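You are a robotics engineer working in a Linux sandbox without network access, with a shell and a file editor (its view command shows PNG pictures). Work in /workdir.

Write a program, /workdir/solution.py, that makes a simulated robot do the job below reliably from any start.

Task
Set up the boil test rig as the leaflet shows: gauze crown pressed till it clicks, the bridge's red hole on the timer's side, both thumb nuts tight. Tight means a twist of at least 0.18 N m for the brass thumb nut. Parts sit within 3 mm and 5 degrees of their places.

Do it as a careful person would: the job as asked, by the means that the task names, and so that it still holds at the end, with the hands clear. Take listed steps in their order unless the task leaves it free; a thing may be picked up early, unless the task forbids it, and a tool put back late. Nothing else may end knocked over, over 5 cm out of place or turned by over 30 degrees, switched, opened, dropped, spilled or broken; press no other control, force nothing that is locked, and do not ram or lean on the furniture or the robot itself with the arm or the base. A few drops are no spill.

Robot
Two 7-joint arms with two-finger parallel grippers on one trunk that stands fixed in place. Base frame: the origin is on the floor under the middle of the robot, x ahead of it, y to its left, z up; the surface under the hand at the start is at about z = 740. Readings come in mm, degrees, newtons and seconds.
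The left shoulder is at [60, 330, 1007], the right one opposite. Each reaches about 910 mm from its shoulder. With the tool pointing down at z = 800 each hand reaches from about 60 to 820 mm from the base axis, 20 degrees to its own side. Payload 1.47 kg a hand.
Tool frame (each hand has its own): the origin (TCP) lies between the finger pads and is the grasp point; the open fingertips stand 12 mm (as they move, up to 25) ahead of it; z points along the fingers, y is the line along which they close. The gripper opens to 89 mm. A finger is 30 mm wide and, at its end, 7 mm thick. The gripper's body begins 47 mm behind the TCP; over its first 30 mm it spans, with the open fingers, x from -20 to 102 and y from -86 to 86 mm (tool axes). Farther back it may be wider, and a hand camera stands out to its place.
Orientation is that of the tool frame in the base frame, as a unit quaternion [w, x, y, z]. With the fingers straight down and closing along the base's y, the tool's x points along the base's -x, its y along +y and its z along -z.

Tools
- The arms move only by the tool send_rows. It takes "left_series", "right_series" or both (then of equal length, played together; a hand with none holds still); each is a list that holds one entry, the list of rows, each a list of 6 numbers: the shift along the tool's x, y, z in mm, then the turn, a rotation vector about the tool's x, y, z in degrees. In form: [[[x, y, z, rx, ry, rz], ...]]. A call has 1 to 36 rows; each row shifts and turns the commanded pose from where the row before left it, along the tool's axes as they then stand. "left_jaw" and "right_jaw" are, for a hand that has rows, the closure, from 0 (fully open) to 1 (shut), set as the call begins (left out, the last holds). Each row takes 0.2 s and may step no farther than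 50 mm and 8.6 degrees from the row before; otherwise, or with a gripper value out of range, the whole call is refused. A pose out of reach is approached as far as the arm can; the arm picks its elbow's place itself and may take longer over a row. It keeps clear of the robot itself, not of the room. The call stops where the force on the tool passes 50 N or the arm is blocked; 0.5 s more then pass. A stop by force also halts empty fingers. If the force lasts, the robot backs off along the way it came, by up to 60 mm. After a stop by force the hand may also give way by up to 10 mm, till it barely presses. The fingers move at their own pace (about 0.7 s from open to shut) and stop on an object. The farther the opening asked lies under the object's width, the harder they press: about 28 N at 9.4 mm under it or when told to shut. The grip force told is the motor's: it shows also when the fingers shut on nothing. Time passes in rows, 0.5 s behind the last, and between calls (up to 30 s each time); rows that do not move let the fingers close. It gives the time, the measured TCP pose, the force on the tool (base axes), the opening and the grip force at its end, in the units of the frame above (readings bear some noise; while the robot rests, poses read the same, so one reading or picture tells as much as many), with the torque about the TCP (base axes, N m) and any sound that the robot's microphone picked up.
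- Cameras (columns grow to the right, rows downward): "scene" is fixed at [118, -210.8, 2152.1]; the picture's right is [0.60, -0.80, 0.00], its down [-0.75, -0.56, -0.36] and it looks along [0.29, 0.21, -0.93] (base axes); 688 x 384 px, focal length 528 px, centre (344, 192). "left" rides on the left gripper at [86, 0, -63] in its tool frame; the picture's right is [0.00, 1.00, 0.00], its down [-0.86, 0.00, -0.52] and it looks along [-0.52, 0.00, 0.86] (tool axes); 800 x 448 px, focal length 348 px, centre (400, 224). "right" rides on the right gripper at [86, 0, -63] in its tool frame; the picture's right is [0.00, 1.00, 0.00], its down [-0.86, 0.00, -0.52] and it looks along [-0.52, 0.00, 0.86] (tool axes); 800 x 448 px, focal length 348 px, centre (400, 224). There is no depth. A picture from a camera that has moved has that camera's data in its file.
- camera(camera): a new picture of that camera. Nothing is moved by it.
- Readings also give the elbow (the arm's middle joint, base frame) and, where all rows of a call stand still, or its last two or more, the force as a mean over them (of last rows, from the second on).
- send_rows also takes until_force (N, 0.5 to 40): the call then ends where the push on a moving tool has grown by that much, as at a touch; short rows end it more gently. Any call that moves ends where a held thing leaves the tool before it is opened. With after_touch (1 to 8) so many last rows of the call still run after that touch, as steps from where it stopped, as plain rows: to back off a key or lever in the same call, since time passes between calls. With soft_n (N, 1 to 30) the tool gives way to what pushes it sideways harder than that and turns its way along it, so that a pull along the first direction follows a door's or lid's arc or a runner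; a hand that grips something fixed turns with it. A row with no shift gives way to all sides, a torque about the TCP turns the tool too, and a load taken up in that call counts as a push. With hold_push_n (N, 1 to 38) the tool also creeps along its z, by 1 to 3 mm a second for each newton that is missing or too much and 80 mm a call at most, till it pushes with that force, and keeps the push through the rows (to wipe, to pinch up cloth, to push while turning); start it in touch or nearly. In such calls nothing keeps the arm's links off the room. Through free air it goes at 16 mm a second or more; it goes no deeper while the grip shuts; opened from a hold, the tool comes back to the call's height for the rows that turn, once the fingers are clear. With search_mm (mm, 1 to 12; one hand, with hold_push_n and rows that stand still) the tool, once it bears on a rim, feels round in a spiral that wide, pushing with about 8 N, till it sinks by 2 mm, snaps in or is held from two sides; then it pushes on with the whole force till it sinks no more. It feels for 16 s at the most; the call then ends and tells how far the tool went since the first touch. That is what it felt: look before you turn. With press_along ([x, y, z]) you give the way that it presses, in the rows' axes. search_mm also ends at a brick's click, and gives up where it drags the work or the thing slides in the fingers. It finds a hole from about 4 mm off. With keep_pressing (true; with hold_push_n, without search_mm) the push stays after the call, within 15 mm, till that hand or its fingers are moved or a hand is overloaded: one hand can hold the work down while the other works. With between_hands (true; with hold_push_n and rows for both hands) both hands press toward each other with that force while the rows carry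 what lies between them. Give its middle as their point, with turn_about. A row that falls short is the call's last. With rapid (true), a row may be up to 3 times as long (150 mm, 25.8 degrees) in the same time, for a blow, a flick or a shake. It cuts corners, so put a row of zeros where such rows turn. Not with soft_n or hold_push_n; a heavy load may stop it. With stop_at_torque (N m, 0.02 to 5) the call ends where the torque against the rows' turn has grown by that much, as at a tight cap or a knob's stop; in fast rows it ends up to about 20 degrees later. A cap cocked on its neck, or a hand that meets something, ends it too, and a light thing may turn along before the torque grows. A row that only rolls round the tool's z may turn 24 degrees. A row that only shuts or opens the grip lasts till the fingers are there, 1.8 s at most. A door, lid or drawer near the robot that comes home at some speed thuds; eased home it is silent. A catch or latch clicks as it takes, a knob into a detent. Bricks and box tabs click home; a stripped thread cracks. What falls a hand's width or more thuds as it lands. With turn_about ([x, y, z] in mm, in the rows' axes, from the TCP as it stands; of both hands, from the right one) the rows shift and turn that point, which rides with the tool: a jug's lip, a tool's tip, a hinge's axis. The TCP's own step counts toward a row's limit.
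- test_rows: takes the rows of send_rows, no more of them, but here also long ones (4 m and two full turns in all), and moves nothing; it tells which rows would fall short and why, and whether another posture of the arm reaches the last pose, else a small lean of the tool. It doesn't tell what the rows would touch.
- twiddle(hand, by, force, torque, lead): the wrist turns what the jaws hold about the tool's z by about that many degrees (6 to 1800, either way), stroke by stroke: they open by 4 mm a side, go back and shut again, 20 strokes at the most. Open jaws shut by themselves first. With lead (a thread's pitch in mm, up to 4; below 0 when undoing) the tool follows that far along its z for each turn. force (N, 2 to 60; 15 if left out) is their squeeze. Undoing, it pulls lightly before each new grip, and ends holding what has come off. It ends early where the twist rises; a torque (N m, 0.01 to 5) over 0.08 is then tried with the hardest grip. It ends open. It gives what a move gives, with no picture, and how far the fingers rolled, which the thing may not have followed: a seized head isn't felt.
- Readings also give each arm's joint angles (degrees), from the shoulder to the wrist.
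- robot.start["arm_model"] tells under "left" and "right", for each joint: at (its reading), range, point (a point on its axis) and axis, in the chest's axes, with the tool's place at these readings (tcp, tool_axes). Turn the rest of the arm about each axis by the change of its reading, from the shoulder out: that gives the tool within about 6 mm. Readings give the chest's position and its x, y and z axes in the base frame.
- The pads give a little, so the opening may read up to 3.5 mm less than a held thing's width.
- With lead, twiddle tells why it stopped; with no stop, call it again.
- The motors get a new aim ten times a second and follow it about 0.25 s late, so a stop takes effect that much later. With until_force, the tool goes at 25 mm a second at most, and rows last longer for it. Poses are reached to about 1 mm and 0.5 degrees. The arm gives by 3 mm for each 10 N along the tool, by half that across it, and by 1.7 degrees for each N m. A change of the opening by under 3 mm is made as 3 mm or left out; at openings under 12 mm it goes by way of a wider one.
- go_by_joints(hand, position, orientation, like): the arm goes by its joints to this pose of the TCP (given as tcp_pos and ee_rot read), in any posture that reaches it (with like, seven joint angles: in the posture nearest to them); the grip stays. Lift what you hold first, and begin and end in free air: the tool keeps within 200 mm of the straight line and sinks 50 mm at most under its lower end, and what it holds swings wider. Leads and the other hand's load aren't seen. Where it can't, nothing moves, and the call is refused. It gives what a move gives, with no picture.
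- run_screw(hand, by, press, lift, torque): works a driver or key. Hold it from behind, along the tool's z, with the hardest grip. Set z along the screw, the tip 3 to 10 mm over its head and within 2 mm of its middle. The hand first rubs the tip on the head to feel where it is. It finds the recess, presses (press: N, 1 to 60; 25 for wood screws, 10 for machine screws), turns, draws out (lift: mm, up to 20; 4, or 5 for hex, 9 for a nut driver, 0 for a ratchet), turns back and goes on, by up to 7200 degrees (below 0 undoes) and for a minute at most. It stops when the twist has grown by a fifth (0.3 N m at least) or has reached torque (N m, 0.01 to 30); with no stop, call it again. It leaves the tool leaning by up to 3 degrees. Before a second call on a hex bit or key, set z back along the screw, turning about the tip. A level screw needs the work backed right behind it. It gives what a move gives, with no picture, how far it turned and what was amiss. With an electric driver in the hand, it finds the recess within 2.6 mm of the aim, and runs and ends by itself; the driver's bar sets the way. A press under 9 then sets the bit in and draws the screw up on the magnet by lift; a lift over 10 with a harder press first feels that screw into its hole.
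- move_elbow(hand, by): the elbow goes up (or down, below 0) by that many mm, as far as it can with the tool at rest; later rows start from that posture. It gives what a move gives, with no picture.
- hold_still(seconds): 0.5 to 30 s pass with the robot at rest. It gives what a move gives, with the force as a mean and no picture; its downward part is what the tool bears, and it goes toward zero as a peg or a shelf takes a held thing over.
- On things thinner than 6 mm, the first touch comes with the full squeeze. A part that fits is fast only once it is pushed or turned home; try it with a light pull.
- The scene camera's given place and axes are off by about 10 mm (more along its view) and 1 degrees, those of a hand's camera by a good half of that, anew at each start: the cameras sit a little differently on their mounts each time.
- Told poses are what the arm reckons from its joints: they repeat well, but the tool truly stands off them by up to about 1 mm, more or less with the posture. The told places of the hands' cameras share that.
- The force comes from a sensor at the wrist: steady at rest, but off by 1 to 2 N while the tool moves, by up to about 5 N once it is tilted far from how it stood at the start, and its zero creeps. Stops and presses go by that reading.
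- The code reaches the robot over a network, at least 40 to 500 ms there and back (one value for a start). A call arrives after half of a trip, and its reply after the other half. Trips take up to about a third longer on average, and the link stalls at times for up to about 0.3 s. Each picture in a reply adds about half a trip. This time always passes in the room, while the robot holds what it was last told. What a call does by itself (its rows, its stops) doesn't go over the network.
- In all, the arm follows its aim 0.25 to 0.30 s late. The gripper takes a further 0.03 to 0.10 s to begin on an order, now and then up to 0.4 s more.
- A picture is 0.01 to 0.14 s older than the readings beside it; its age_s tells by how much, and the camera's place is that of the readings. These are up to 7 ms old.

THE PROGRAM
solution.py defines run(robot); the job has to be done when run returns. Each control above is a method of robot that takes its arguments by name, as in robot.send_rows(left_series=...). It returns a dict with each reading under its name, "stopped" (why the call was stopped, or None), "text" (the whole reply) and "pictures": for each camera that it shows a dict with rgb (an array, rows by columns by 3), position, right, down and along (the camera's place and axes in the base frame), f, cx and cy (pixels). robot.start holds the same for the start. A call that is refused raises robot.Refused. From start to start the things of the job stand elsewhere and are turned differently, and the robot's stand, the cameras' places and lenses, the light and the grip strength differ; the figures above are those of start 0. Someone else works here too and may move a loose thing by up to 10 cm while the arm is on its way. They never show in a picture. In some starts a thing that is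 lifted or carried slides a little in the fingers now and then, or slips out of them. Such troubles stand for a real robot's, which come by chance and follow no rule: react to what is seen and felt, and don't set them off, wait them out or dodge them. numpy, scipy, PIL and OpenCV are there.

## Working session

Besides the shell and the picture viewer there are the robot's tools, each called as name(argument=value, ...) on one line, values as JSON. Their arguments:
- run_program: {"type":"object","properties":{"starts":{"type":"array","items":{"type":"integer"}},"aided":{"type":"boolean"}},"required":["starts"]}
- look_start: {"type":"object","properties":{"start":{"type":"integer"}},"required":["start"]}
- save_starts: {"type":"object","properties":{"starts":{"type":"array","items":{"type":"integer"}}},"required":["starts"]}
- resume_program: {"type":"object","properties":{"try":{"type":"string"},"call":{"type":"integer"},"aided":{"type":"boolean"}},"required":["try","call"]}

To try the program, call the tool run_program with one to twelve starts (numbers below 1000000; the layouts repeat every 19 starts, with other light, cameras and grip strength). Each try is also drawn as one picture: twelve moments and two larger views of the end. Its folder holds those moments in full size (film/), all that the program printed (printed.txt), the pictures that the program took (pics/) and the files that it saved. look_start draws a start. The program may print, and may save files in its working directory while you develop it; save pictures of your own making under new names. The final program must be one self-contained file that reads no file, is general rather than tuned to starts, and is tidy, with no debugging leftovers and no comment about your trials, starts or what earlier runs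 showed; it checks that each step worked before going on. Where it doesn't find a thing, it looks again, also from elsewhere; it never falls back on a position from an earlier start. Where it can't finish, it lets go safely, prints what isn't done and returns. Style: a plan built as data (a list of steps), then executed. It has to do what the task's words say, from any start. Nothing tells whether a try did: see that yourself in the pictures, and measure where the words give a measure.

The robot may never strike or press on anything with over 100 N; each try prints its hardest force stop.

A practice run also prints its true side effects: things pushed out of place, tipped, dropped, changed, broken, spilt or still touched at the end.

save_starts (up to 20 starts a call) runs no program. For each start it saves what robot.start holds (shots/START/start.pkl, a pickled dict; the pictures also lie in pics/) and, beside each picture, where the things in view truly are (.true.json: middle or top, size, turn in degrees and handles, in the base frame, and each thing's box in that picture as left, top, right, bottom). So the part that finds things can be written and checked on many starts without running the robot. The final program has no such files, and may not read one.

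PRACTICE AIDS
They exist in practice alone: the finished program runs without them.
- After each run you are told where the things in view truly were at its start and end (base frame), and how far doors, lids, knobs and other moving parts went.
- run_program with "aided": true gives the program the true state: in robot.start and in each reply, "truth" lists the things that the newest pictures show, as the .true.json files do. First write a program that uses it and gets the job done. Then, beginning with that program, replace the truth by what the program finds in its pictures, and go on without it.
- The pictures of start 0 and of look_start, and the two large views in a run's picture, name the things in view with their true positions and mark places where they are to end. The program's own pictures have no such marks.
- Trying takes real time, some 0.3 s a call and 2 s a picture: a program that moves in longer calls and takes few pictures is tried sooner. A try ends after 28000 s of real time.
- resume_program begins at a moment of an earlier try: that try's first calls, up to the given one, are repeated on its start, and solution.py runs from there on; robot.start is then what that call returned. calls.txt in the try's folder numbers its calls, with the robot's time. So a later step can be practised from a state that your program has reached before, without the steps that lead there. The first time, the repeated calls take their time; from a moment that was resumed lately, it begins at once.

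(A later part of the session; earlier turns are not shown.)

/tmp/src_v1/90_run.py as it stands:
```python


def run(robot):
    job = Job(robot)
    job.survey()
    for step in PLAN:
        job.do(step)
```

```bash
cd /workdir; cat src/60_job.py
```

```text
# ---------------------------------------------------------------- the job

@dataclass(frozen=True)
class Step:
    text: str
    part: str
    seat: tuple          # x, y, z and yaw of the part in the rig's frame
    host: str            # the thing by which the seat is found
    entry: float         # how far above its seat the part first meets something
    drop: float = 0.0    # how far above its seat it may be let go
    finish: str = ""     # what makes it fast

    @property
    def pose(self):
        return pose(spin(Z, self.seat[3]), self.seat[:3])


PLAN = [
    Step("heat pad in the inner ring", "pad", (0, 0, 0, 0), "plate", 3.4),
    Step("burner cup on the pad", "cup", (0, 0, 8, 0), "pad", 4),
    Step("wick in the cup", "wick", (0, 0, 11.3, 0), "cup", 13, drop=2.2),
    Step("gauze crown clicked onto the cup", "crown", (0, 0, 19.5, 0), "cup", 11, drop=2, finish="press"),
    Step("mesh stand round the burner", "stand", (0, 0, 0, 0), "plate", 36),
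    Step("pot on the stand", "pot", (0, 0, 57.2, 0), "stand", 6),
    Step("lid on the pot", "lid", (0, 0, 109.6, 0), "pot", 6),
    Step("far windscreen in the groove", "screen", (0, 0, 0, 0), "plate", 6.2),
    Step("near windscreen in the groove", "screen", (0, 0, 0, 180), "plate", 6.2),
    Step("left post in its socket", "post", (0, SOCKET_Y, 0, 0), "plate", 28, drop=2),
    Step("right post in its socket", "post", (0, -SOCKET_Y, 0, 0), "plate", 28, drop=2),
    Step("bridge on the posts, red hole on the timer's side", "bridge", (0, 0, 140, 0), "plate", 18, drop=1),
    Step("left thumb nut tight", "nut", (0, SOCKET_Y, 150, 0), "bridge", 8, drop=7, finish="tighten"),
    Step("right thumb nut tight", "nut", (0, -SOCKET_Y, 150, 0), "bridge", 8, drop=7, finish="tighten"),
    Step("blue thermometer in the blue hole", "blue", (0, 0, 74, 0), "bridge", 78, drop=6),
    Step("red thermometer in the red hole", "red", (0, RED_Y, 52, 0), "bridge", 100, drop=6),
    Step("timer in its frame", "timer", (*FRAME_AT, 0, 0), "plate", 5, drop=1),
]
TOLERANCE = (2.7, 3.8)     # mm and degrees; the task allows a little more
TRIES, HOVER = 8, 22.0
TOUCH, PUSH = 3.0, 9.0     # forces in N: for feeling, and for a part that binds on its way in
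EASY, DETOUR = 9.0, 3.0    # the cost above which laying a part down on the way is weighed, and what that adds
SOFT = ("wick",)           # things that change their shape in the grip
NUT_TWIST, NUT_LEAD = .26, 1.25
# Sideways offsets for a part that does not go in; more of them along the camera's view, where it measures worse.
NUDGES = ((0, 0), (0, 0), (1.7, 0), (-1.7, 0), (0, 1.4), (0, -1.4), (3.6, 0), (-3.6, 0))
# How a thing may slide between the fingers, in the tool frame.
SLIDES = np.array([shift((x, 0, z)) @ swing(spin(Y, turn), 18 * Z)
                   for x, z, turn in product(range(-12, 13, 2), range(-6, 17, 2), range(-30, 31, 3))])


@dataclass
class Move:
    """One carry: a hand takes a thing at one tool pose and lets it go at another."""
    cost: float
    arm: Arm
    thing: Thing
    width: float
    take: np.ndarray
    leave: np.ndarray
    seats: bool


def rise_of(thing):
    """How far a thing has to go straight up before it is free."""
    if thing.name in THERMOMETERS and thing.pose[2, 2] > .9:
        return 60.0 if thing.pose[2, 3] < 30 else 165 - thing.pose[2, 3]
    return 45.0 if thing.name in ("post", "stand") else 30.0


def nearest_alike(name, seat, T):
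    """Of the poses in which a thing fills a seat, the one nearest to T."""
    if RESTS[name][1]:
        return min(seat @ turns_of(name), key=lambda U: apart(U, T)[1])
    return pose(turn_onto(T[:3, 2], seat[:3, 2]) @ T[:3, :3], seat[:3, 3])


def sits(thing, step, above=0.0):
    """Whether a thing is in its seat, or up to so far above it."""
    seat = nearest_alike(thing.name, step.pose, thing.pose)
    off = thing.middle - middles_of(thing.shape, seat)
    off[2] -= np.clip(off[2], 0, above)
    return np.linalg.norm(off) < TOLERANCE[0] and apart(seat, thing.pose)[1] < TOLERANCE[1]


class Job(Bench):
    def options(self, thing, T, rise):
        """For each hand, the costs and tool poses of the grips on a thing at T."""
        obstacles = self.obstacles(thing)
        return [handling(arm, thing.name, T, GRIPS[thing.name], obstacles, rise) for arm in self.arms]

    def link(self, thing, here, there, seats):
        """The best carry between two sets of options."""
        grips = GRIPS[thing.name]
        costs = np.array([a[0] + b[0] for a, b in zip(here, there)]) + grips.costs + (grips.snags if seats else 0)
        hand, k = np.unravel_index(costs.argmin(), costs.shape)
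        return Move(costs[hand, k], self.arms[hand], thing, grips.widths[k], here[hand][1][k], there[hand][1][k], seats)

    def ends(self, thing, step):
        return (self.options(thing, thing.pose, rise_of(thing)),
                self.options(thing, shift(step.drop * Z) @ step.pose, step.entry + HOVER))

    def stages(self, thing):
        """Poses in which a thing can be laid down: on the freest spot of each third of the board, turned every way."""
        shape, spots, poses = thing.shape, np.c_[spots_in(*BOARD, 20), np.zeros(16 * 38)], []
        others = cKDTree(self.obstacles(thing)[:, :2])
        tilts = (90,) if thing.name in THERMOMETERS else (0, 90) if thing.pose[2, 2] < -.5 else (0,)
        for tilt in tilts:
            for R in spin(Z, np.arange(0, 360 if tilt else RESTS[thing.name][1] or 1, 45)) @ spin(Y, tilt):
                laid = settle(shape, pose(R, spots - R @ shape.middle))
                hull = shape.hull @ R.T + laid[:, None, :3, 3]
                room = np.minimum(others.query(hull[..., :2])[0], 20 + 2 * np.minimum(
                    hull[..., :2] - BOARD[0], BOARD[1] - hull[..., :2]).min(-1)).min(1)
                merit = np.where((room > 25) & (ground(hull) == BOARD_Z).all(1), np.minimum(room, 70), -np.inf)
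                merit -= np.linalg.norm(spots - thing.middle, axis=1) / 40
                for third in (spots[:, 1] < -130, np.abs(spots[:, 1]) < 130, spots[:, 1] > 130):
                    k = np.flatnonzero(third)[merit[third].argmax()]
                    poses += [laid[k]] * bool(np.isfinite(merit[k]))
        return poses

    def plan(self, thing, step):
        """The next carry: into the seat, or to a free spot from which a better grip gets it there."""
        here, there = self.ends(thing, step)
        best = self.link(thing, here, there, True)
        for T in self.stages(thing) if best.cost > EASY else ():
            between = self.options(thing, T, 30)
            first, rest = self.link(thing, here, between, False), self.link(thing, between, there, True).cost
            first.cost += DETOUR + (min(rest, 50) if T[2, 2] > thing.pose[2, 2] + .5 else rest)
            best = min(best, first, key=lambda move: move.cost)
        if not np.isfinite(best.cost):
            raise Trouble(f"no hand can get at the {thing.name}")
        return best

    def take(self, move):
        """Grips a thing and lifts it clear."""
        arm, thing, scene = move.arm, move.thing, self.scene(move.thing)
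        wide, planned = opening(move.take, move.width, self.obstacles(thing)), inverse(move.take) @ thing.pose
        before = move.take @ shift(-APPROACH * Z)
        self.travel(arm, before, wide)
        views = [arm.view()]
        seen = fit(thing.shape, thing.pose, views, scene, (4, 3, 2, 1.5), (1, 1, .1, .03, .03, .03))
        if support(thing.shape, seen, views, scene)[0] < .25 or apart(seen, thing.pose)[0] > 3.5:
            raise Trouble(f"the {thing.name} does not show where it was")
        take = seen @ inverse(planned)
        arm.send(line(arm.tool, take @ shift(-APPROACH * .8 * Z), 5) + line(take @ shift(-APPROACH * .8 * Z), take, 5), until_force=5)
        if apart(arm.tool, take)[0] < 3:
            arm.grip(move.width - 10)
        if not arm.gripping or not -(10 if thing.name in SOFT else 7) < arm.width - move.width < 4:
            arm.grip(wide)
            arm.move(before)
            raise Trouble(f"the fingers did not get round the {thing.name}")
        found = inverse(arm.tool) @ seen
        arm.load, arm.hold = thing, shift((found - planned)[:3, 3] * (1, 0, 1)) @ planned
        self.inspect(arm, fresh=True)
        if arm.move(shift(rise_of(thing) * Z) @ arm.tool, 5, until_force=12):
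            raise Trouble(f"the {thing.name} did not come up")
        self.inspect(arm)

    def inspect(self, arm, fresh=False):
        """Measures how the load sits in the hand, just after it is gripped or when it may have slid."""
        view, shape = arm.view(), arm.load.shape
        views, scene = [view.within(arm.tool)], [(s, inverse(arm.tool) @ T) for s, T in self.scene(arm.load)]
        search, slid = Search(arm.load.name, views), SLIDES @ arm.hold

        def refit(T, slack):
            return fit(shape, T, views, scene, (4, 3, 2, 1.5), slack, pivot=18 * Z)

        if not arm.gripping:
            raise Trouble(f"the {arm.load.name} slipped out of the fingers")
        if arm.load.name in SOFT:
            return view
        holds = [refit(arm.hold, (.7, .2, .2, .4, .5, .7)) if fresh else arm.hold]
        holds += [refit(T, (2, .2, 2, .4, 3, .7)) for T in (arm.hold, *search.leaders(slid, search.rate(slid, 1), 4, 4))]
        holds.insert(2, fit(shape, arm.hold, views, scene, (8, 5, 3, 2, 1.5), (2, .5, 2, 2, 3, 3), pivot=18 * Z))
        shares = np.array([support(shape, T, views, scene)[0] for T in holds])
        arm.hold = holds[np.argmax(shares + np.pad((.1, .05, .01), (0, len(holds) - 3)))]
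        if shares.max() < .15:
            raise Trouble(f"the {arm.load.name} is not in the hand as it should be")
        return view

    def aim(self, arm, seat):
        """The tool pose that puts the load in a seat."""
        tool = nearest_alike(arm.load.name, seat, arm.tool @ arm.hold) @ inverse(arm.hold)
        boxes = approaching(arm.width + min(SPREADS)) + [[2.5], [-2.5]]
        free = np.min(clearance(tool[None], boxes, self.obstacles(arm.load), 8.0)) > 0
        if not free or apart(tool, arm.tool)[1] > 35 or not np.isfinite(arm.strain(tool[None])[0]):
            raise Trouble(f"the {arm.load.name} has slid too far in the fingers")
        return tool

    def seat_of(self, step, view, arm):
        """A step's seat, from where its host shows in a view."""
        host = next(thing for thing in self.things if thing.name == step.host)
        scene = self.scene(host, arm.load) + [(arm.load.shape, arm.tool @ arm.hold)]
        seen = fit(host.shape, host.pose, [view], scene, (3, 2, 1.5), (.3, .3, .01, .003, .003, .05))
        x, y, z = step.seat[:3]
        return pose(step.pose[:3, :3], (*(seen[:2, 3] + seen[:2, :2] @ (x, y)), z))

    def lower(self, arm, tool, entry):
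        """Lowers the load straight onto a tool pose till it touches; tells how far above that it stopped."""
        top = shift((entry + 4) * Z) @ tool
        arm.send(line(arm.tool, top, 5) + line(top, shift(-3.5 * Z) @ tool, 3), until_force=TOUCH)
        if not arm.gripping:
            raise Trouble(f"the {arm.load.name} slipped out of the fingers")
        return arm.tool[2, 3] - tool[2, 3]

    def release(self, arm, width):
        thing = arm.load
        thing.pose, arm.load = arm.tool @ arm.hold, None
        arm.grip(opening(arm.tool, width, self.obstacles(thing)))
        arm.move(arm.tool @ shift(-APPROACH * Z), 10)

    def lay(self, arm, tool, width):
        """Lays the load down on a free spot."""
        self.travel(arm, shift(35 * Z) @ tool)
        self.lower(arm, shift(-6 * Z) @ tool, 30)
        self.release(arm, width)

    def bring(self, arm, step, hover):
        """Carries the load to just over its seat. Where the way down is narrow, it is measured again before."""
        tools = shift(np.multiply.outer(np.arange(0, 160, 10), Z)) @ hover
        rooms = np.minimum(self.room(arm, tools), ROOMY - 2)
        top = tools[np.argmax(np.where(np.isfinite(arm.strain(tools)), rooms, 0))]
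        self.travel(arm, top)
        if top[2, 3] > hover[2, 3]:
            self.inspect(arm)
            tool = self.aim(arm, step.pose)
            top, hover = (shift(height * Z) @ tool for height in (top[2, 3] - tool[2, 3], step.entry + HOVER))
            if arm.send(line(arm.tool, top, 5) + line(top, hover, 5), until_force=TOUCH + 1):
                raise Trouble(f"the {step.part} met something on its way down")

    def insert(self, move, step):
        """Feels the load into its seat; if it stops high, lifts it, measures again and tries a little aside."""
        arm, hover, home = move.arm, shift((step.entry + HOVER) * Z), step.drop + 2.2
        self.bring(arm, step, hover @ move.leave)
        for along, across in NUDGES:
            seat = self.seat_of(step, self.inspect(arm), arm)
            side = unit(arm.tool[:3, 1] * (1, 1, 0))
            tool = shift(along * np.cross(side, Z) + across * side) @ self.aim(arm, seat)
            height = self.lower(arm, tool, step.entry)
            if home < height < step.entry - 8:
                arm.move(shift(-3.5 * Z) @ tool, 3, until_force=PUSH)
                height = arm.tool[2, 3] - tool[2, 3]
            if height < home:
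                return
            arm.move(hover @ tool, 10)
        raise Trouble(f"the {step.part} does not go into its seat")

    def over(self, thing, step, width):
        """Brings an empty hand over a part in its seat; gives the arm and the tool pose for gripping it."""
        there = self.options(thing, nearest_alike(thing.name, shift(step.drop * Z) @ step.pose, thing.pose), APPROACH)
        move = self.link(thing, there, there, True)
        if not np.isfinite(move.cost):
            raise Trouble(f"no hand can get at the {thing.name}")
        self.travel(move.arm, move.take @ shift(-APPROACH * Z), width)
        return move.arm, move.take

    def press(self, thing, step):
        """Presses on the crown's rim with both fingertips, harder and harder, till it clicks."""
        arm, width = self.over(thing, step, 36)[0], 36
        R = turn_onto(arm.tool[:3, 2], -Z) @ arm.tool[:3, :3]
        top = pose(R, (*thing.pose[:2, 3], step.seat[2] + 16 + finger_reach(width)))
        arm.move(shift(12 * Z) @ top)
        arm.move(shift(-2 * Z) @ top, 2, until_force=TOUCH)
        for force in (14, 20, 27, 36):
            if not thing.fast:
                arm.send([arm.tool] * 8, hold_push_n=force)
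                thing.fast = "heard: snap" in arm.reply["text"] or "heard: click" in arm.reply["text"]
        arm.move(shift(APPROACH * Z) @ top, 10)
        if not thing.fast:
            raise Trouble("the crown did not click")

    def tighten(self, thing, step):
        """Runs a nut down its stud, a few strokes at a time so that the hand stays over it, till it is tight."""
        arm = next((arm for arm in self.arms if arm.load), None)
        if arm:
            start, thing.pose, arm.load = arm.tool, arm.tool @ arm.hold, None
        else:
            arm, start = self.over(thing, step, 44)
            start = shift((thing.pose[2, 3] - step.seat[2] - step.drop) * Z) @ start
            arm.move(start, 5, until_force=TOUCH)
        lowest = start[2, 3] - (thing.pose[2, 3] - step.seat[2])
        for _ in range(8):
            arm.reply = arm.robot.twiddle(hand=arm.hand, by=600, torque=NUT_TWIST, lead=NUT_LEAD)
            thing.fast = bool(arm.reply["stopped"])
            if thing.fast:
                break
            arm.move(pose(start[:3, :3], (*start[:2, 3], max(arm.tool[2, 3], lowest))))
        arm.move(arm.tool @ shift(-APPROACH * Z), 10)
        if not thing.fast:
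            raise Trouble("the nut does not get tight")

    def check(self, arm, thing, step):
        """Looks from two sides whether a part shows in its seat, and in no other pose better."""
        search = Search(thing.name, self.look_round(arm, thing, 2), self.scene(thing))
        seat = nearest_alike(thing.name, step.pose, thing.pose)
        poses = fit(thing.shape, seat, search.views, search.scene, (4, 3, 2, 1.5), (.6, .6)), search.near(thing.pose, False)[0]
        shares = [support(thing.shape, T, search.views, search.scene)[0] for T in poses]
        thing.pose = poses[int(shares[1] > shares[0] + (.015 if RESTS[thing.name][1] else .09))]
        if max(shares) < .36 or not sits(thing, step):
            raise Trouble(f"the {thing.name} does not show in its seat")

    def recover(self):
        """Empties the hands after a trouble: what is still held is laid down, what fell is looked for below."""
        for arm in self.arms:
            thing = arm.load
            if thing and arm.gripping:
                grip, obstacles = Grips(inverse(arm.hold)[None], np.array([arm.width]), 0, 0), self.obstacles(thing)
                ways = [handling(arm, thing.name, T, grip, obstacles, 30) for T in self.stages(thing)]
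                cost, tool = min(((costs[0], tools[0]) for costs, tools in ways), key=lambda way: way[0], default=(np.inf, None))
                if not np.isfinite(cost):
                    tool = self.anywhere(arm)
                self.lay(arm, tool, arm.width)
            elif thing:
                thing.pose, arm.load = settle(thing.shape, arm.tool @ arm.hold), None

    def anywhere(self, arm):
        """The tool pose that lays the load down as it is held, on the nearest free spot."""
        held, thing = arm.tool @ arm.hold, arm.load
        spots = np.c_[spots_in(*BOARD, 30), np.zeros(11 * 25)]
        laid = settle(thing.shape, shift(spots - middles_of(thing.shape, held)) @ held)
        tools = laid @ inverse(arm.hold)
        free = cKDTree(self.obstacles(thing)[:, :2]).query(spots[:, :2])[0]
        return tools[np.argmax(np.minimum(free, 120) - 10 * arm.strain(tools) - 200 * (ground(spots) != BOARD_Z))]

    def attempt(self, thing, step):
        """One try at a step. Tells whether it is done; the part may have been shifted to a better place instead."""
        arm = self.arm_for(thing)
        if not thing.fast:
            if not self.locate(thing):
                raise Trouble(f"the {thing.name} is not to be found")
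            if not sits(thing, step, step.drop * bool(step.finish)):
                move = self.plan(thing, step)
                arm = move.arm
                self.take(move)
                if not move.seats:
                    self.lay(arm, move.leave, move.width)
                    return False
                self.insert(move, step)
                if step.finish != "tighten":
                    self.release(arm, move.width)
            if step.finish:
                getattr(self, step.finish)(thing, step)
        self.check(arm, thing, step)
        thing.loose = False
        return True

    def persist(self, text, attempt):
        """Repeats an attempt till it tells that it is done; after many troubles, everything is looked at anew."""
        troubles = 0
        for _ in range(TRIES):
            try:
                self.recover()
                if troubles == 3 and self.things:
                    troubles = 0
                    self.review()
                if attempt():
                    return
            except (Trouble, self.arms[0].robot.Refused) as trouble:
                troubles += 1
                print(f"{text}: {trouble}")
        raise Trouble("it failed too often")

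    def do(self, step):
        alike = [thing for thing in self.things if thing.name == step.part and thing.loose]
        thing = min(alike, key=lambda thing: len(alike) > 1 and self.link(thing, *self.ends(thing, step), True).cost)
        self.persist(step.text, lambda: self.attempt(thing, step))
```

```bash
cd /workdir; cat src/40_arm.py; wc src/*.py
```

```text
# ---------------------------------------------------------------- arms

DOWN = np.diag([-1.0, 1.0, -1.0])    # fingers straight down, the camera on the robot's side
OPEN, LENS, GAZE = 88.9, np.array([86.0, 0, -63]), unit(np.array([-.52, 0, .86]))
APPROACH = 40.0                      # how far the hand comes and leaves along its fingers
PLATE_HEIGHT = 762.0                 # a first guess, till a hand has touched the plate
JOINT_LIMITS = np.array([(-80, -80, -30, 30, -110, 12, -168), (85, 100, 30, 160, 110, 160, 168)], float)


class Trouble(Exception):
    """A step did not go as planned; it is tried again from what is then seen."""


def facing(yaw, pitch=0.0):
    return spin(Z, yaw) @ spin(Y, -np.asarray(pitch, float)) @ DOWN


def line(A, B, gap):
    """Poses from A to B, without A, no farther apart than a row may step."""
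    distance, turn = apart(A, B)
    count = int(max(distance / gap, turn / 7.5)) + 1
    return [blend(A, B, (k + 1) / count) for k in range(count)]


class Arm:
    """One arm with its hand and camera. Poses are given in the rig's frame."""

    def __init__(self, robot, hand):
        self.robot, self.hand, self.side = robot, hand, 1 if hand == "left" else -1
        self.reply, self.rig = robot.start, shift(PLATE_HEIGHT * Z)
        self.camera = Camera(robot.start["pictures"][hand], self.rig @ self.tool)
        self.load = self.hold = None    # the thing in the hand, and its pose in the tool frame
        model = robot.start["arm_model"][hand]
        chest = pose(np.transpose(robot.start["chest axes"]), robot.start["chest position"])
        self.zero, self.pivots = np.array(model["at"]), carry(chest, model["point"])
        self.axes = unit(np.array(model["axis"]) @ chest[:3, :3].T)
        self.tip = chest @ pose(Rotation.from_matrix(np.transpose(model["tool_axes"])).as_matrix(), model["tcp"])

    def reading(self, name):
        return np.array(self.reply[f"{self.hand}_{name}"])

    @property
    def tool(self):
        R = Rotation.from_quat(np.roll(self.reading("ee_rot"), -1)).as_matrix()
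        return inverse(self.rig) @ pose(R, self.reading("tcp_pos"))

    @property
    def width(self):
        return float(self.reading("grip_width"))

    @property
    def gripping(self):
        return self.reading("grasp_force") > .5 and self.width > 1.5

    @property
    def twisted(self):
        """Whether the upper arm has rolled away from the posture with the elbow up."""
        return abs(self.reading("joint angles")[2]) > JOINT_LIMITS[1, 2]

    def forward(self, joints):
        """Tool poses for rows of joint angles, with a point on each joint's axis and its direction."""
        T, pivots, axes = np.tile(inverse(self.rig), (len(joints), 1, 1)), [], []
        for pivot, axis, angles in zip(self.pivots, self.axes, (joints - self.zero).T):
            pivots.append(T[:, :3, :3] @ pivot + T[:, :3, 3])
            axes.append(T[:, :3, :3] @ axis)
            T = T @ swing(spin(axis, angles), pivot)
        return T @ self.tip, np.stack(pivots, 1), np.stack(axes, 1)

    def solve(self, goals, rounds=14):
        """Joint angles with the elbow up that come closest to the goals, and how far they fall short."""
        reach, turn = (self.rig @ goals)[:, :2, 3] - self.pivots[0, :2], -(self.rig @ goals)[:, :2, 0]
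        bearing, yaw = (self.side * np.degrees(np.arctan2(v[:, 1], v[:, 0])) for v in (reach, turn))
        joints = np.tile([0.0, 25, 0, 95, 0, 70, 0], (len(goals), 1))
        joints[:, 0], joints[:, 6] = -bearing, (yaw - bearing) % 360 - 180
        for _ in range(rounds):
            T, pivots, axes = self.forward(joints)
            twist = Rotation.from_matrix(goals[:, :3, :3] @ T[:, :3, :3].swapaxes(1, 2)).as_rotvec()
            error = np.c_[goals[:, :3, 3] - T[:, :3, 3], 200 * twist]
            J = np.dstack([np.cross(axes, T[:, None, :3, 3] - pivots), 200 * axes])
            J[:, 2] = 0
            J[:, 3] *= (joints[:, 3:4] > JOINT_LIMITS[0, 3]) | ((J[:, 3] * error).sum(1, keepdims=True) > 0)
            step = np.degrees(np.linalg.solve(J @ J.swapaxes(1, 2) + 60 * np.eye(7), J @ error[..., None])[..., 0])
            joints += step / np.maximum(1, np.abs(step).max(1, keepdims=True) / 35)
            joints[:, 6] = (joints[:, 6] + 180) % 360 - 180
            joints[:, :6] = np.clip(joints[:, :6], *JOINT_LIMITS[:, :6])
        return joints, np.linalg.norm(error, axis=1)

    def nearest(self, goal):
        """The goal, drawn towards the shoulder as far as needed for the arm to reach it."""
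        inward = unit((carry(inverse(self.rig), self.pivots[1]) - goal[:3, 3]) * (1, 1, 0))
        goals = shift(np.multiply.outer(np.arange(0, 300, 6), inward)) @ goal
        return goals[np.argmax(self.solve(goals, 20)[1] < .5)]

    def strain(self, goals):
        """A cost of each goal that grows towards the joints' limits and the other arm; infinite out of reach."""
        if not len(goals):
            return np.zeros(0)
        joints, short = self.solve(goals)
        room = np.minimum(joints - JOINT_LIMITS[0], JOINT_LIMITS[1] - joints)
        across = np.maximum(-self.side * (self.rig @ goals)[:, 1, 3], 0)
        costs = 3 * np.exp(-np.abs(room[:, 3:]) / 10).sum(1) + (across / 140) ** 2
        return np.where((short < .5) & (room[:, 6] > 0) & (across < 280), costs, np.inf)

    def send(self, poses, width=None, **options):
        """Sends the tool through poses that are a row apart. Tells why it stopped, if it did."""
        if width is not None:
            options[f"{self.hand}_jaw"] = float(np.clip(1 - width / OPEN, 0, 1))
        for first in range(0, len(poses), 36):
            chain = np.array([self.tool, *poses[first:first + 36]])
            steps = inverse(chain[:-1]) @ chain[1:]
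            rows = np.c_[steps[:, :3, 3], turn_of(steps[:, :3, :3])].round(3)
            self.reply = self.robot.send_rows(**{f"{self.hand}_series": [rows.tolist()]}, **options)
            if self.reply["stopped"]:
                break
        return self.reply["stopped"]

    def move(self, goal, gap=25, **options):
        return self.send(line(self.tool, goal, gap), **options)

    def grip(self, width):
        """Sets the fingers, and waits till they are there or have shut on something."""
        self.send([self.tool], width)
        for _ in range(2):
            if self.width < width - 2.5 or (self.width > width + 2.5 and not self.gripping):
                self.send([self.tool] * 2)

    def fold(self, goal):
        """Goes by the joints into the posture with the elbow up, from whichever the arm is in."""
        T = self.rig @ goal
        self.reply = self.robot.go_by_joints(
            hand=self.hand, position=T[:3, 3].tolist(), like=self.solve(goal[None], 40)[0][0].tolist(),
            orientation=np.roll(Rotation.from_matrix(T[:3, :3]).as_quat(), 1).tolist())

    def view(self):
        picture = self.robot.camera(camera=self.hand)["pictures"][self.hand]
        return View(picture, self.camera, self.tool, self.width)

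    def reframe(self, T, views):
        """Takes a pose as the rig's frame from now on; gives the views in it."""
        self.rig = self.rig @ T
        return [view.within(T) for view in views]
  129   586  4176 src/10_geometry.py
  144   934  6947 src/20_shapes.py
  163  1112  7658 src/25_models.py
  189  1303 10293 src/30_vision.py
  153  1141  9032 src/35_search.py
  143   870  7218 src/40_arm.py
  132   989  7119 src/45_grips.py
  244  1572 13046 src/50_bench.py
  366  2474 19684 src/60_job.py
   18    53   562 src/90_run.py
 1681 11034 85735 total
```

```bash
cd /workdir; cat src/50_bench.py; cat src/90_run.py; sed -n 1,140p runs/019_start6/log.txt | cut -c1-260 | sed -n 20,70p
```

```text
# ---------------------------------------------------------------- the bench: what lies where, and ways over it

LOOSE = ("bridge", "post", "post", "timer", "nut", "nut", "cup", "wick", "crown", "lid", "pad", "blue", "red",
         "pot", "stand", "screen", "screen")
THERMOMETERS = ("blue", "red")
AREA, WIDE_AREA = ((-300, -470), (180, 470)), ((-400, -580), (240, 580))
SURE = .32                     # the belief from which a thing counts as found
ROOMY = 20.0                   # the room that a hand and its load need for an unguarded move
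TALLEST, ALOFT = 105.0, 240.0  # heights of the tool that clear a thing which may lie anywhere, and the whole rig
# For the left hand; the right one mirrors them. Lookouts: place in the base frame, yaw, pitch.
LOOKOUTS = (((400, 230, 1080), 20, -8), ((480, 80, 1080), 0, -8), ((480, 330, 1080), 0, 0))
PARKING = ((300, 540, 1050), 70, 0)
# Views of the board: point looked at, yaw, pitch.
OVERVIEWS = (((-170, 330), 30, -20), ((20, 300), 30, -10), ((-10, 280), 100, -15), ((-180, 200), 180, -20),
             ((-20, 230), 265, -15))


@dataclass(eq=False)
class Thing:
    name: str
    pose: np.ndarray
    loose: bool = True    # it has yet to go into the rig
    fast: bool = False    # it is clicked or screwed on
    lost: bool = False    # its pose is only a guess

    @property
    def shape(self):
        return SHAPES[self.name]

    @property
    def middle(self):
        return middles_of(self.shape, self.pose)


def aimed(point, distance, R):
    """Tool poses from which the camera looks at a point."""
    return pose(R, point - R @ (LENS + distance * GAZE))


class Bench:
    """The robot's knowledge of the things, with the ways to look at them and to move among them."""

    def __init__(self, robot):
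        self.arms = [Arm(robot, "right"), Arm(robot, "left")]
        self.things = []

    def scene(self, *but):
        return [(thing.shape, thing.pose) for thing in self.things if thing not in but]

    def obstacles(self, *but):
        points = np.vstack([np.zeros((0, 3))] + [carry(T, shape.skin) for shape, T in self.scene(*but)])
        points = points[points[:, 2] > ground(points) + .1]
        return thinned(points[np.argsort(-points[:, 2])], 3.5)

    def room(self, arm, tools, *widths):
        """How far the load, and the hand at some openings, keep from everything else at each tool pose."""
        points, gaps = thinned(self.obstacles(arm.load), 8), [np.full(len(tools), 30.0)]
        for width in widths:
            gaps += clearance(tools, gripper_boxes(width), points, 30.0)
        if arm.load:
            held, shape = tools @ arm.hold, arm.load.shape
            skin = thinned(np.vstack([shape.hull, shape.skin]), 8) @ held[:, :3, :3].swapaxes(1, 2) + held[:, None, :3, 3]
            beside = cKDTree(points).query(skin, distance_upper_bound=30)[0]
            gaps.append(np.minimum(beside, skin[..., 2] - ground(skin)).min(1))
        if any(thing.lost for thing in self.things):
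            gaps.append(tools[:, 2, 3] - TALLEST)
        return np.min(gaps, 0)

    def station(self, arm, place, yaw, pitch):
        return inverse(arm.rig) @ pose(facing(arm.side * yaw, pitch), np.multiply(place, (1, arm.side, 1)))

    def park(self, arm):
        goal = self.station(arm, *PARKING)
        if apart(arm.tool, goal)[0] > 10:
            self.swing_to(arm, goal)

    def travel(self, arm, goal, width=None):
        """Takes a hand to a pose, with the other one out of its way."""
        self.park(self.arms[arm is self.arms[0]])
        self.swing_to(arm, goal, width)

    def way_over(self, arm, goal, widths, lowest):
        """Rows by evenly turning joints from above the tool to above a goal, no higher than needed."""
        start, ways = arm.tool, []
        for height in np.arange(max(min(start[2, 3], goal[2, 3]), lowest), max(start[2, 3], goal[2, 3], 360) + 1, 20):
            ends = np.array([arm.nearest(shift(max(height - T[2, 3], 0) * Z) @ T) for T in (start, goal)])
            joints, short = arm.solve(ends, 30)
            if short.max() < 2:
                ways.append((self.room(arm, arm.forward(np.linspace(*joints, 40))[0], *widths).min(), joints))
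                if ways[-1][0] > ROOMY:
                    break
        if not ways:
            raise Trouble(f"the {arm.hand} arm does not reach that far")
        joints = max(ways, key=lambda way: way[0])[1]
        dense = arm.forward(np.linspace(*joints, 11))[0]
        rows = int(10 * (np.array([apart(*pair) for pair in zip(dense, dense[1:])]) / (42, 7)).max()) + 2
        return list(arm.forward(np.linspace(*joints, rows))[0])

    def swing_to(self, arm, goal, width=None):
        """Up, over and down. An empty arm that has twisted is set right on the way."""
        refold = arm.twisted and not arm.load
        widths = [arm.width] if width is None else np.linspace(arm.width, width, 3)
        over = self.way_over(arm, goal, widths, ALOFT if refold else BENCH_Z)
        up = line(arm.tool, over[0], 30) + over[:1] if apart(arm.tool, over[0])[0] > 3 else []
        down = over[-1:] + line(over[-1], goal, 30) if apart(over[-1], goal)[0] > 3 else [goal]
        stopped = arm.send(up + over[1:] + down * (not refold), width)
        if refold and not stopped:
            arm.fold(over[-1])
            stopped = arm.send(down)
        if stopped or max(apart(arm.tool, goal)) > 6:
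            raise Trouble(stopped or f"the {arm.hand} hand did not get where it was sent")

    def glance(self, arm, tool):
        """A view from a pose, or from as near to it as the arm reaches."""
        self.travel(arm, arm.nearest(tool), OPEN)
        return arm.view()

    def find_plate(self, arm):
        """Moves an arm's idea of the rig's frame to where its camera sees the plate."""
        spots = spots_in((450, -250, 0), (850, 250, 1), 10) * (1, 1, 0) + PLATE_HEIGHT * Z
        poses = pose(spin(Z, np.arange(-24, 25, 6))[:, None], spots).reshape(-1, 4, 4)
        for lookout in LOOKOUTS:
            view = self.glance(arm, self.station(arm, *lookout))
            T, belief = Search("plate", [view]).best([inverse(arm.rig) @ poses], False)
            if belief > .25:
                return arm.reframe(pose(spin(Z, turn_of(T[:3, :3])[2]), T[:3, 3] * (1, 1, 0)), [view])
        raise Trouble("the base plate is not to be seen")

    def calibrate(self, arm):
        """Learns the camera's mount and the plate's pose from views all round it and one light touch."""
        plate, views = SHAPES["plate"], self.find_plate(arm)
        board = spots_in((*BOARD[0], BOARD_Z - 1), (*BOARD[1], BOARD_Z + 1))
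        board = board[views[0].sees(board, ()) & (ground(board) == BOARD_Z)]
        arm.camera.wood = np.median(sample(views[0].rgb, views[0].project(board)[0]), 0)
        views += [self.glance(arm, pose(facing(arm.side * yaw), 190 * Z)) for yaw in (0, 85, 170, 255)]
        sightings = [Search("plate", [view]).near(np.eye(4), False)[0] for view in views]
        views = arm.reframe(calibrate(views, sightings), views)
        views += [self.glance(arm, pose(facing(arm.side * yaw), 85 * Z)) for yaw in (255, 170, 0, 85)]
        over = pose(facing(arm.side * 90), (FRAME_AT[0], -arm.side * FRAME_AT[1], 45))
        self.travel(arm, shift(45 * Z) @ over, 0)
        arm.move(over)
        if not arm.move(shift(-35 * Z) @ over, 3, until_force=3):
            raise Trouble("the plate is not where it was seen")
        height = carry(arm.tool, [(x, 0, finger_reach(0)) for x in (-11, 11)])[:, 2].min()
        arm.move(shift(45 * Z) @ over)
        for reaches, face in (((8, 5, 3, 2), height), ((3, 2, 1.5), 0)):
            sightings = [fit(plate, np.eye(4), [view], (), reaches, (4, .6)) for view in views]
            views = arm.reframe(calibrate(views, sightings, face), views)
        if support(plate, np.eye(4), views)[0] < .3:
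            raise Trouble("the camera does not show the plate clearly")
        return views[:5]

    def overview(self, arm):
        return [self.glance(arm, aimed((x, arm.side * y, BOARD_Z), 350, facing(arm.side * yaw, pitch)))
                for (x, y), yaw, pitch in OVERVIEWS]

    def unfold(self):
        for arm in self.arms:
            arm.fold(self.station(arm, *LOOKOUTS[0]))

    def survey(self):
        """Finds the rig, the leaflet and all the parts."""
        high, views, self.things = [], [], []
        for arm in self.arms:
            high += self.calibrate(arm)
            views += self.overview(arm)
        self.things = [Thing("plate", np.eye(4), False), Thing("board", np.eye(4), False)]
        feet = spots_in((100, -120, BENCH_Z - 1), (260, 120, BENCH_Z + 1))
        cards = pose(spin(Z, np.arange(-30, 31, 2))[:, None] @ spin(Y, 30), feet).reshape(-1, 4, 4)
        self.things.append(Thing("leaflet", Search("leaflet", high, self.scene()).best([cards], False)[0], False))
        for name in LOOSE:
            tilts = RESTS[name][0] if name in (*THERMOMETERS, "screen") else (0,)
            T, belief = Search(name, views, self.scene()).best(guesses(name, spots_in(*AREA), tilts))
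            self.things.append(Thing(name, T, lost=belief < SURE))
        for thing in self.things:
            if thing.lost:
                self.locate(thing)
        return True

    def review(self):
        """Looks over the whole board again, and for each loose thing that is not where it was."""
        views = [view for arm in self.arms for view in self.overview(arm)]
        for thing in self.things:
            if thing.loose and Search(thing.name, views, self.scene(thing)).near(thing.pose)[1] < SURE:
                self.locate(thing)

    def look_round(self, arm, thing, count, distances=(150, 200, 260)):
        """Views of a thing from different sides, where little hides it; the hand stays higher than it."""
        R = facing(*np.array(list(product(range(0, 360, 20), (-20, -5, 12, 28)))).T)
        tools = np.vstack([aimed(thing.middle, distance + thing.shape.radius, R) for distance in distances])
        costs = arm.strain(tools) / 2 + np.repeat(distances, len(R)) / 110
        points = carry(thing.pose, thing.shape.hull[:24])
        usable = np.isfinite(costs) & (tools[:, 2, 3] > points[:, 2].max() + 30)
        if not usable.any():
            return []
        tools, costs = tools[usable], costs[usable] + np.where(self.room(arm, tools[usable], OPEN) > ROOMY + 2, 0, np.inf)
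        eyes = tools[:, :3, :3] @ LENS + tools[:, :3, 3]
        costs -= 3 * unit(eyes - thing.middle) @ thing.pose[:3, :3] @ thing.shape.front
        near = [(shape, inverse(T)) for shape, T in self.scene(thing)
                if np.linalg.norm(middles_of(shape, T) - thing.middle) < shape.radius + 120]
        for k in np.flatnonzero(np.isfinite(costs)):
            costs[k] += 4 * np.any([shape.hides(carry(back, points), carry(back, eyes[k])) for shape, back in near], 0).mean()
        views = []
        while len(views) < count and np.isfinite(costs).any():
            k = np.argmin(costs + angle(tools[:, :3, 0], arm.tool[:3, 0]) / 200)
            views.append(self.glance(arm, tools[k]))
            costs += 4 * np.exp(-(angle(eyes - thing.middle, eyes[k] - thing.middle) / 30) ** 2)
        return views

    def arm_for(self, thing):
        return self.arms[int(thing.middle[1] + self.arms[0].rig[1, 3] > 0)]

    def examine(self, thing, views):
        """The best pose close to where a thing is thought to be, and the belief in it."""
        if not views:
            return thing.pose, 0
        search, middle = Search(thing.name, views, self.scene(thing)), thing.middle[:2]
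        resting = guesses(thing.name, spots_in(middle - 20, middle + 20, 5), RESTS[thing.name][0])
        found = search.near(thing.pose), search.best(resting, gap=5)
        T, belief = search.choose(*(T for T, belief in found if belief > max(found[0][1], found[1][1]) - .09))
        in_rig = ground(middles_of(thing.shape, T)) == 0
        return T, max(belief, in_rig * (support(thing.shape, T, views, search.scene)[0] - .12))

    def locate(self, thing):
        """Takes a close look at a loose thing; if it is gone, looks around there and then all over."""
        home, views, spots = thing.middle[:2], [], spots_in(*WIDE_AREA)
        for reach in (0, 150, 250, 1000, 1000):
            if reach == 150:
                views += self.look_round(self.arm_for(thing), thing, 3, (290, 340))
            elif reach == 250:
                views += [view for arm in self.arms for view in self.overview(arm)]
            if reach:
                around = spots[np.linalg.norm(spots - home, axis=1) < reach]
                thing.pose = Search(thing.name, views, self.scene(thing)).best(guesses(thing.name, around, RESTS[thing.name][0]))[0]
            close = self.look_round(self.arm_for(thing), thing, 3)
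            T, belief = self.examine(thing, close)
            thing.lost = belief < SURE
            if not thing.lost:
                thing.pose = T
                return True
            views += close
        return False


def run(robot):
    job, todo = Job(robot), list(PLAN)
    try:
        job.unfold()
        job.persist("finding the parts", job.survey)
        while todo:
            job.do(todo[0])
            print("Done:", todo.pop(0).text)
    except (Trouble, robot.Refused) as trouble:
        print(f"Gave up: {trouble}. Not done:", "; ".join(step.text for step in todo))
    try:
        job.recover()
        for arm in job.arms:
            job.park(arm)
    except (Trouble, robot.Refused) as trouble:
        print(f"The hands could not be cleared: {trouble}")
 428 support 0.44/86 [-248.3 161.7 -22.7]
 429 . r until_force=5 p [-248.8 161.1 7.9] F [0. 0.2 0.1] w 42.1 0.1
 430 . r right_jaw=0.78 p [-248.8 161.2 8.3] F [-0.1 0.2 0.2] w 30.0 27.4
 431 < inspect [-0.9 -0. 30.5 179.9 0. 3.9] err[0.1 0.1 -0.7] t2/1 0.31/82 0.50 0.51 0.39 0.50 0.32 0.44
 432 . r until_force=12 p [-248.3 161.3 38.2] F [-0.1 0. -0.5] w 30.0 27.7
 433 < inspect [0. -0.1 31.4 179.9 0. 4.8] err[-0.6 0.2 -1.6] t2/1 0.50/80 0.59 0.59 0.32 0.44 0.29 0.29
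 435 < inspect [0. -0.1 31.4 179.9 0. 4.8] err[-1. -0.1 -0.2] t3/1 0.60/80 0.62 0.63 0.51 0.62 0.28 0.20
 435 < seat_of [0.9 -94.6 150. 0. 0. 0. ] 
 435 J [31.6 31.9 -6.7 71.3 3.7 77.3 40.2]
 435 OFFSET 0 0
 437 . r until_force=3 p [0.8 -94.6 187.5] F [-0.1 0.2 0.7] w 30.0 27.6 stopped in row 5 TOUCH
 437 H 6.0 [0.8 -94.4 156. ]
 438 . r hold_push_n=3 p [0.8 -94.4 187.3] F [-0.7 0.1 2.5] w 30.0 26.8
 438 H 5.8 [0.9 -94.3 155.8]
 439 . r until_force=4 p [0.2 -93.8 189. ] F [0.1 1.4 -3.6] w 30.0 27.6
 439 PULL False 1.7
 440 . r until_force=3 p [1.5 -95.2 187.4] F [-0.5 0.5 0.3] w 30.0 27.5 stopped in row 4 TOUCH
 440 H 5.9 [1.6 -95.1 155.9]
 441 . r hold_push_n=3 p [0.9 -94.2 187. ] F [-0.1 0.3 1.5] w 30.0 27.2
 441 H 5.5 [1.1 -94.4 155.5]
 442 . r until_force=4 p [0.8 -94.3 187.5] F [-0.1 -0.1 -1.3] w 30.0 27.4 stopped in row 3 TOUCH
 442 PULL True 0.5
 443 . r p [0.8 -94.2 187.1] F [-0.1 0. -0.3] w 30.0 27.4
 445 . r until_force=4 p [0.5 -94.6 192.3] F [-0.2 0. -0.2] w 30.0 27.9
 445 PULL False 4.9
 446 . r p [0.6 -94.4 197.3] F [-0.1 -0.1 -0.3] w 30.0 27.3
 446 OFFSET -1 0
 448 . r until_force=3 p [0.7 -94.6 187.5] F [0. -0.1 1. ] w 30.0 28.0 stopped in row 5 TOUCH
 448 H 6.0 [0.7 -94.4 156. ]
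 449 . r hold_push_n=3 p [0.1 -94.7 187.2] F [-0.8 0.7 2.7] w 30.0 27.1
 449 H 5.7 [0.2 -94.5 155.7]
 450 . r until_force=4 p [-0.1 -94.9 188. ] F [-0.1 0.5 -1.6] w 30.0 27.1 stopped in row 3 TOUCH
 450 PULL True 0.8
 451 . r p [-0. -95.1 187.8] F [-0.6 0.2 -0.8] w 30.0 27.2
 453 . r until_force=4 p [0.1 -95.4 192.6] F [0. 0.1 -0.4] w 30.0 27.4
 453 PULL False 5.1
 454 . r p [0.1 -95.4 197.8] F [-0.3 -0.2 -0.3] w 30.0 27.4
 454 OFFSET 1 0
 456 . r until_force=3 p [2.5 -93.7 188. ] F [-0.2 0.2 0.9] w 30.0 27.3 stopped in row 5 TOUCH
 456 H 6.5 [2.3 -93.6 156.5]
 457 . r hold_push_n=3 p [2.7 -94.1 188.1] F [0.4 -0.3 3.2] w 30.0 27.4
 457 H 6.6 [2.7 -93.8 156.6]
 458 . r until_force=4 p [2.8 -93.5 191.1] F [0.4 0.1 0. ] w 30.0 27.6
 458 PULL False 3.0
 459 . r until_force=3 p [2.1 -94.2 187.6] F [-0.2 0.1 0.7] w 30.0 27.3 stopped in row 4 TOUCH
 459 H 6.1 [2. -93.9 156.1]
 460 . r hold_push_n=3 p [2.3 -94. 187.4] F [-0.3 -0.2 3. ] w 30.0 27.8
 460 H 5.9 [2.3 -94. 155.9]
 461 . r until_force=4 p [2.3 -94.4 188.1] F [-0.4 0.6 -1.8] w 30.0 27.7 stopped in row 3 TOUCH
 461 PULL True 0.7
 462 . r p [2.3 -94.2 187.4] F [-0.4 0.3 -0.8] w 30.0 26.6
```

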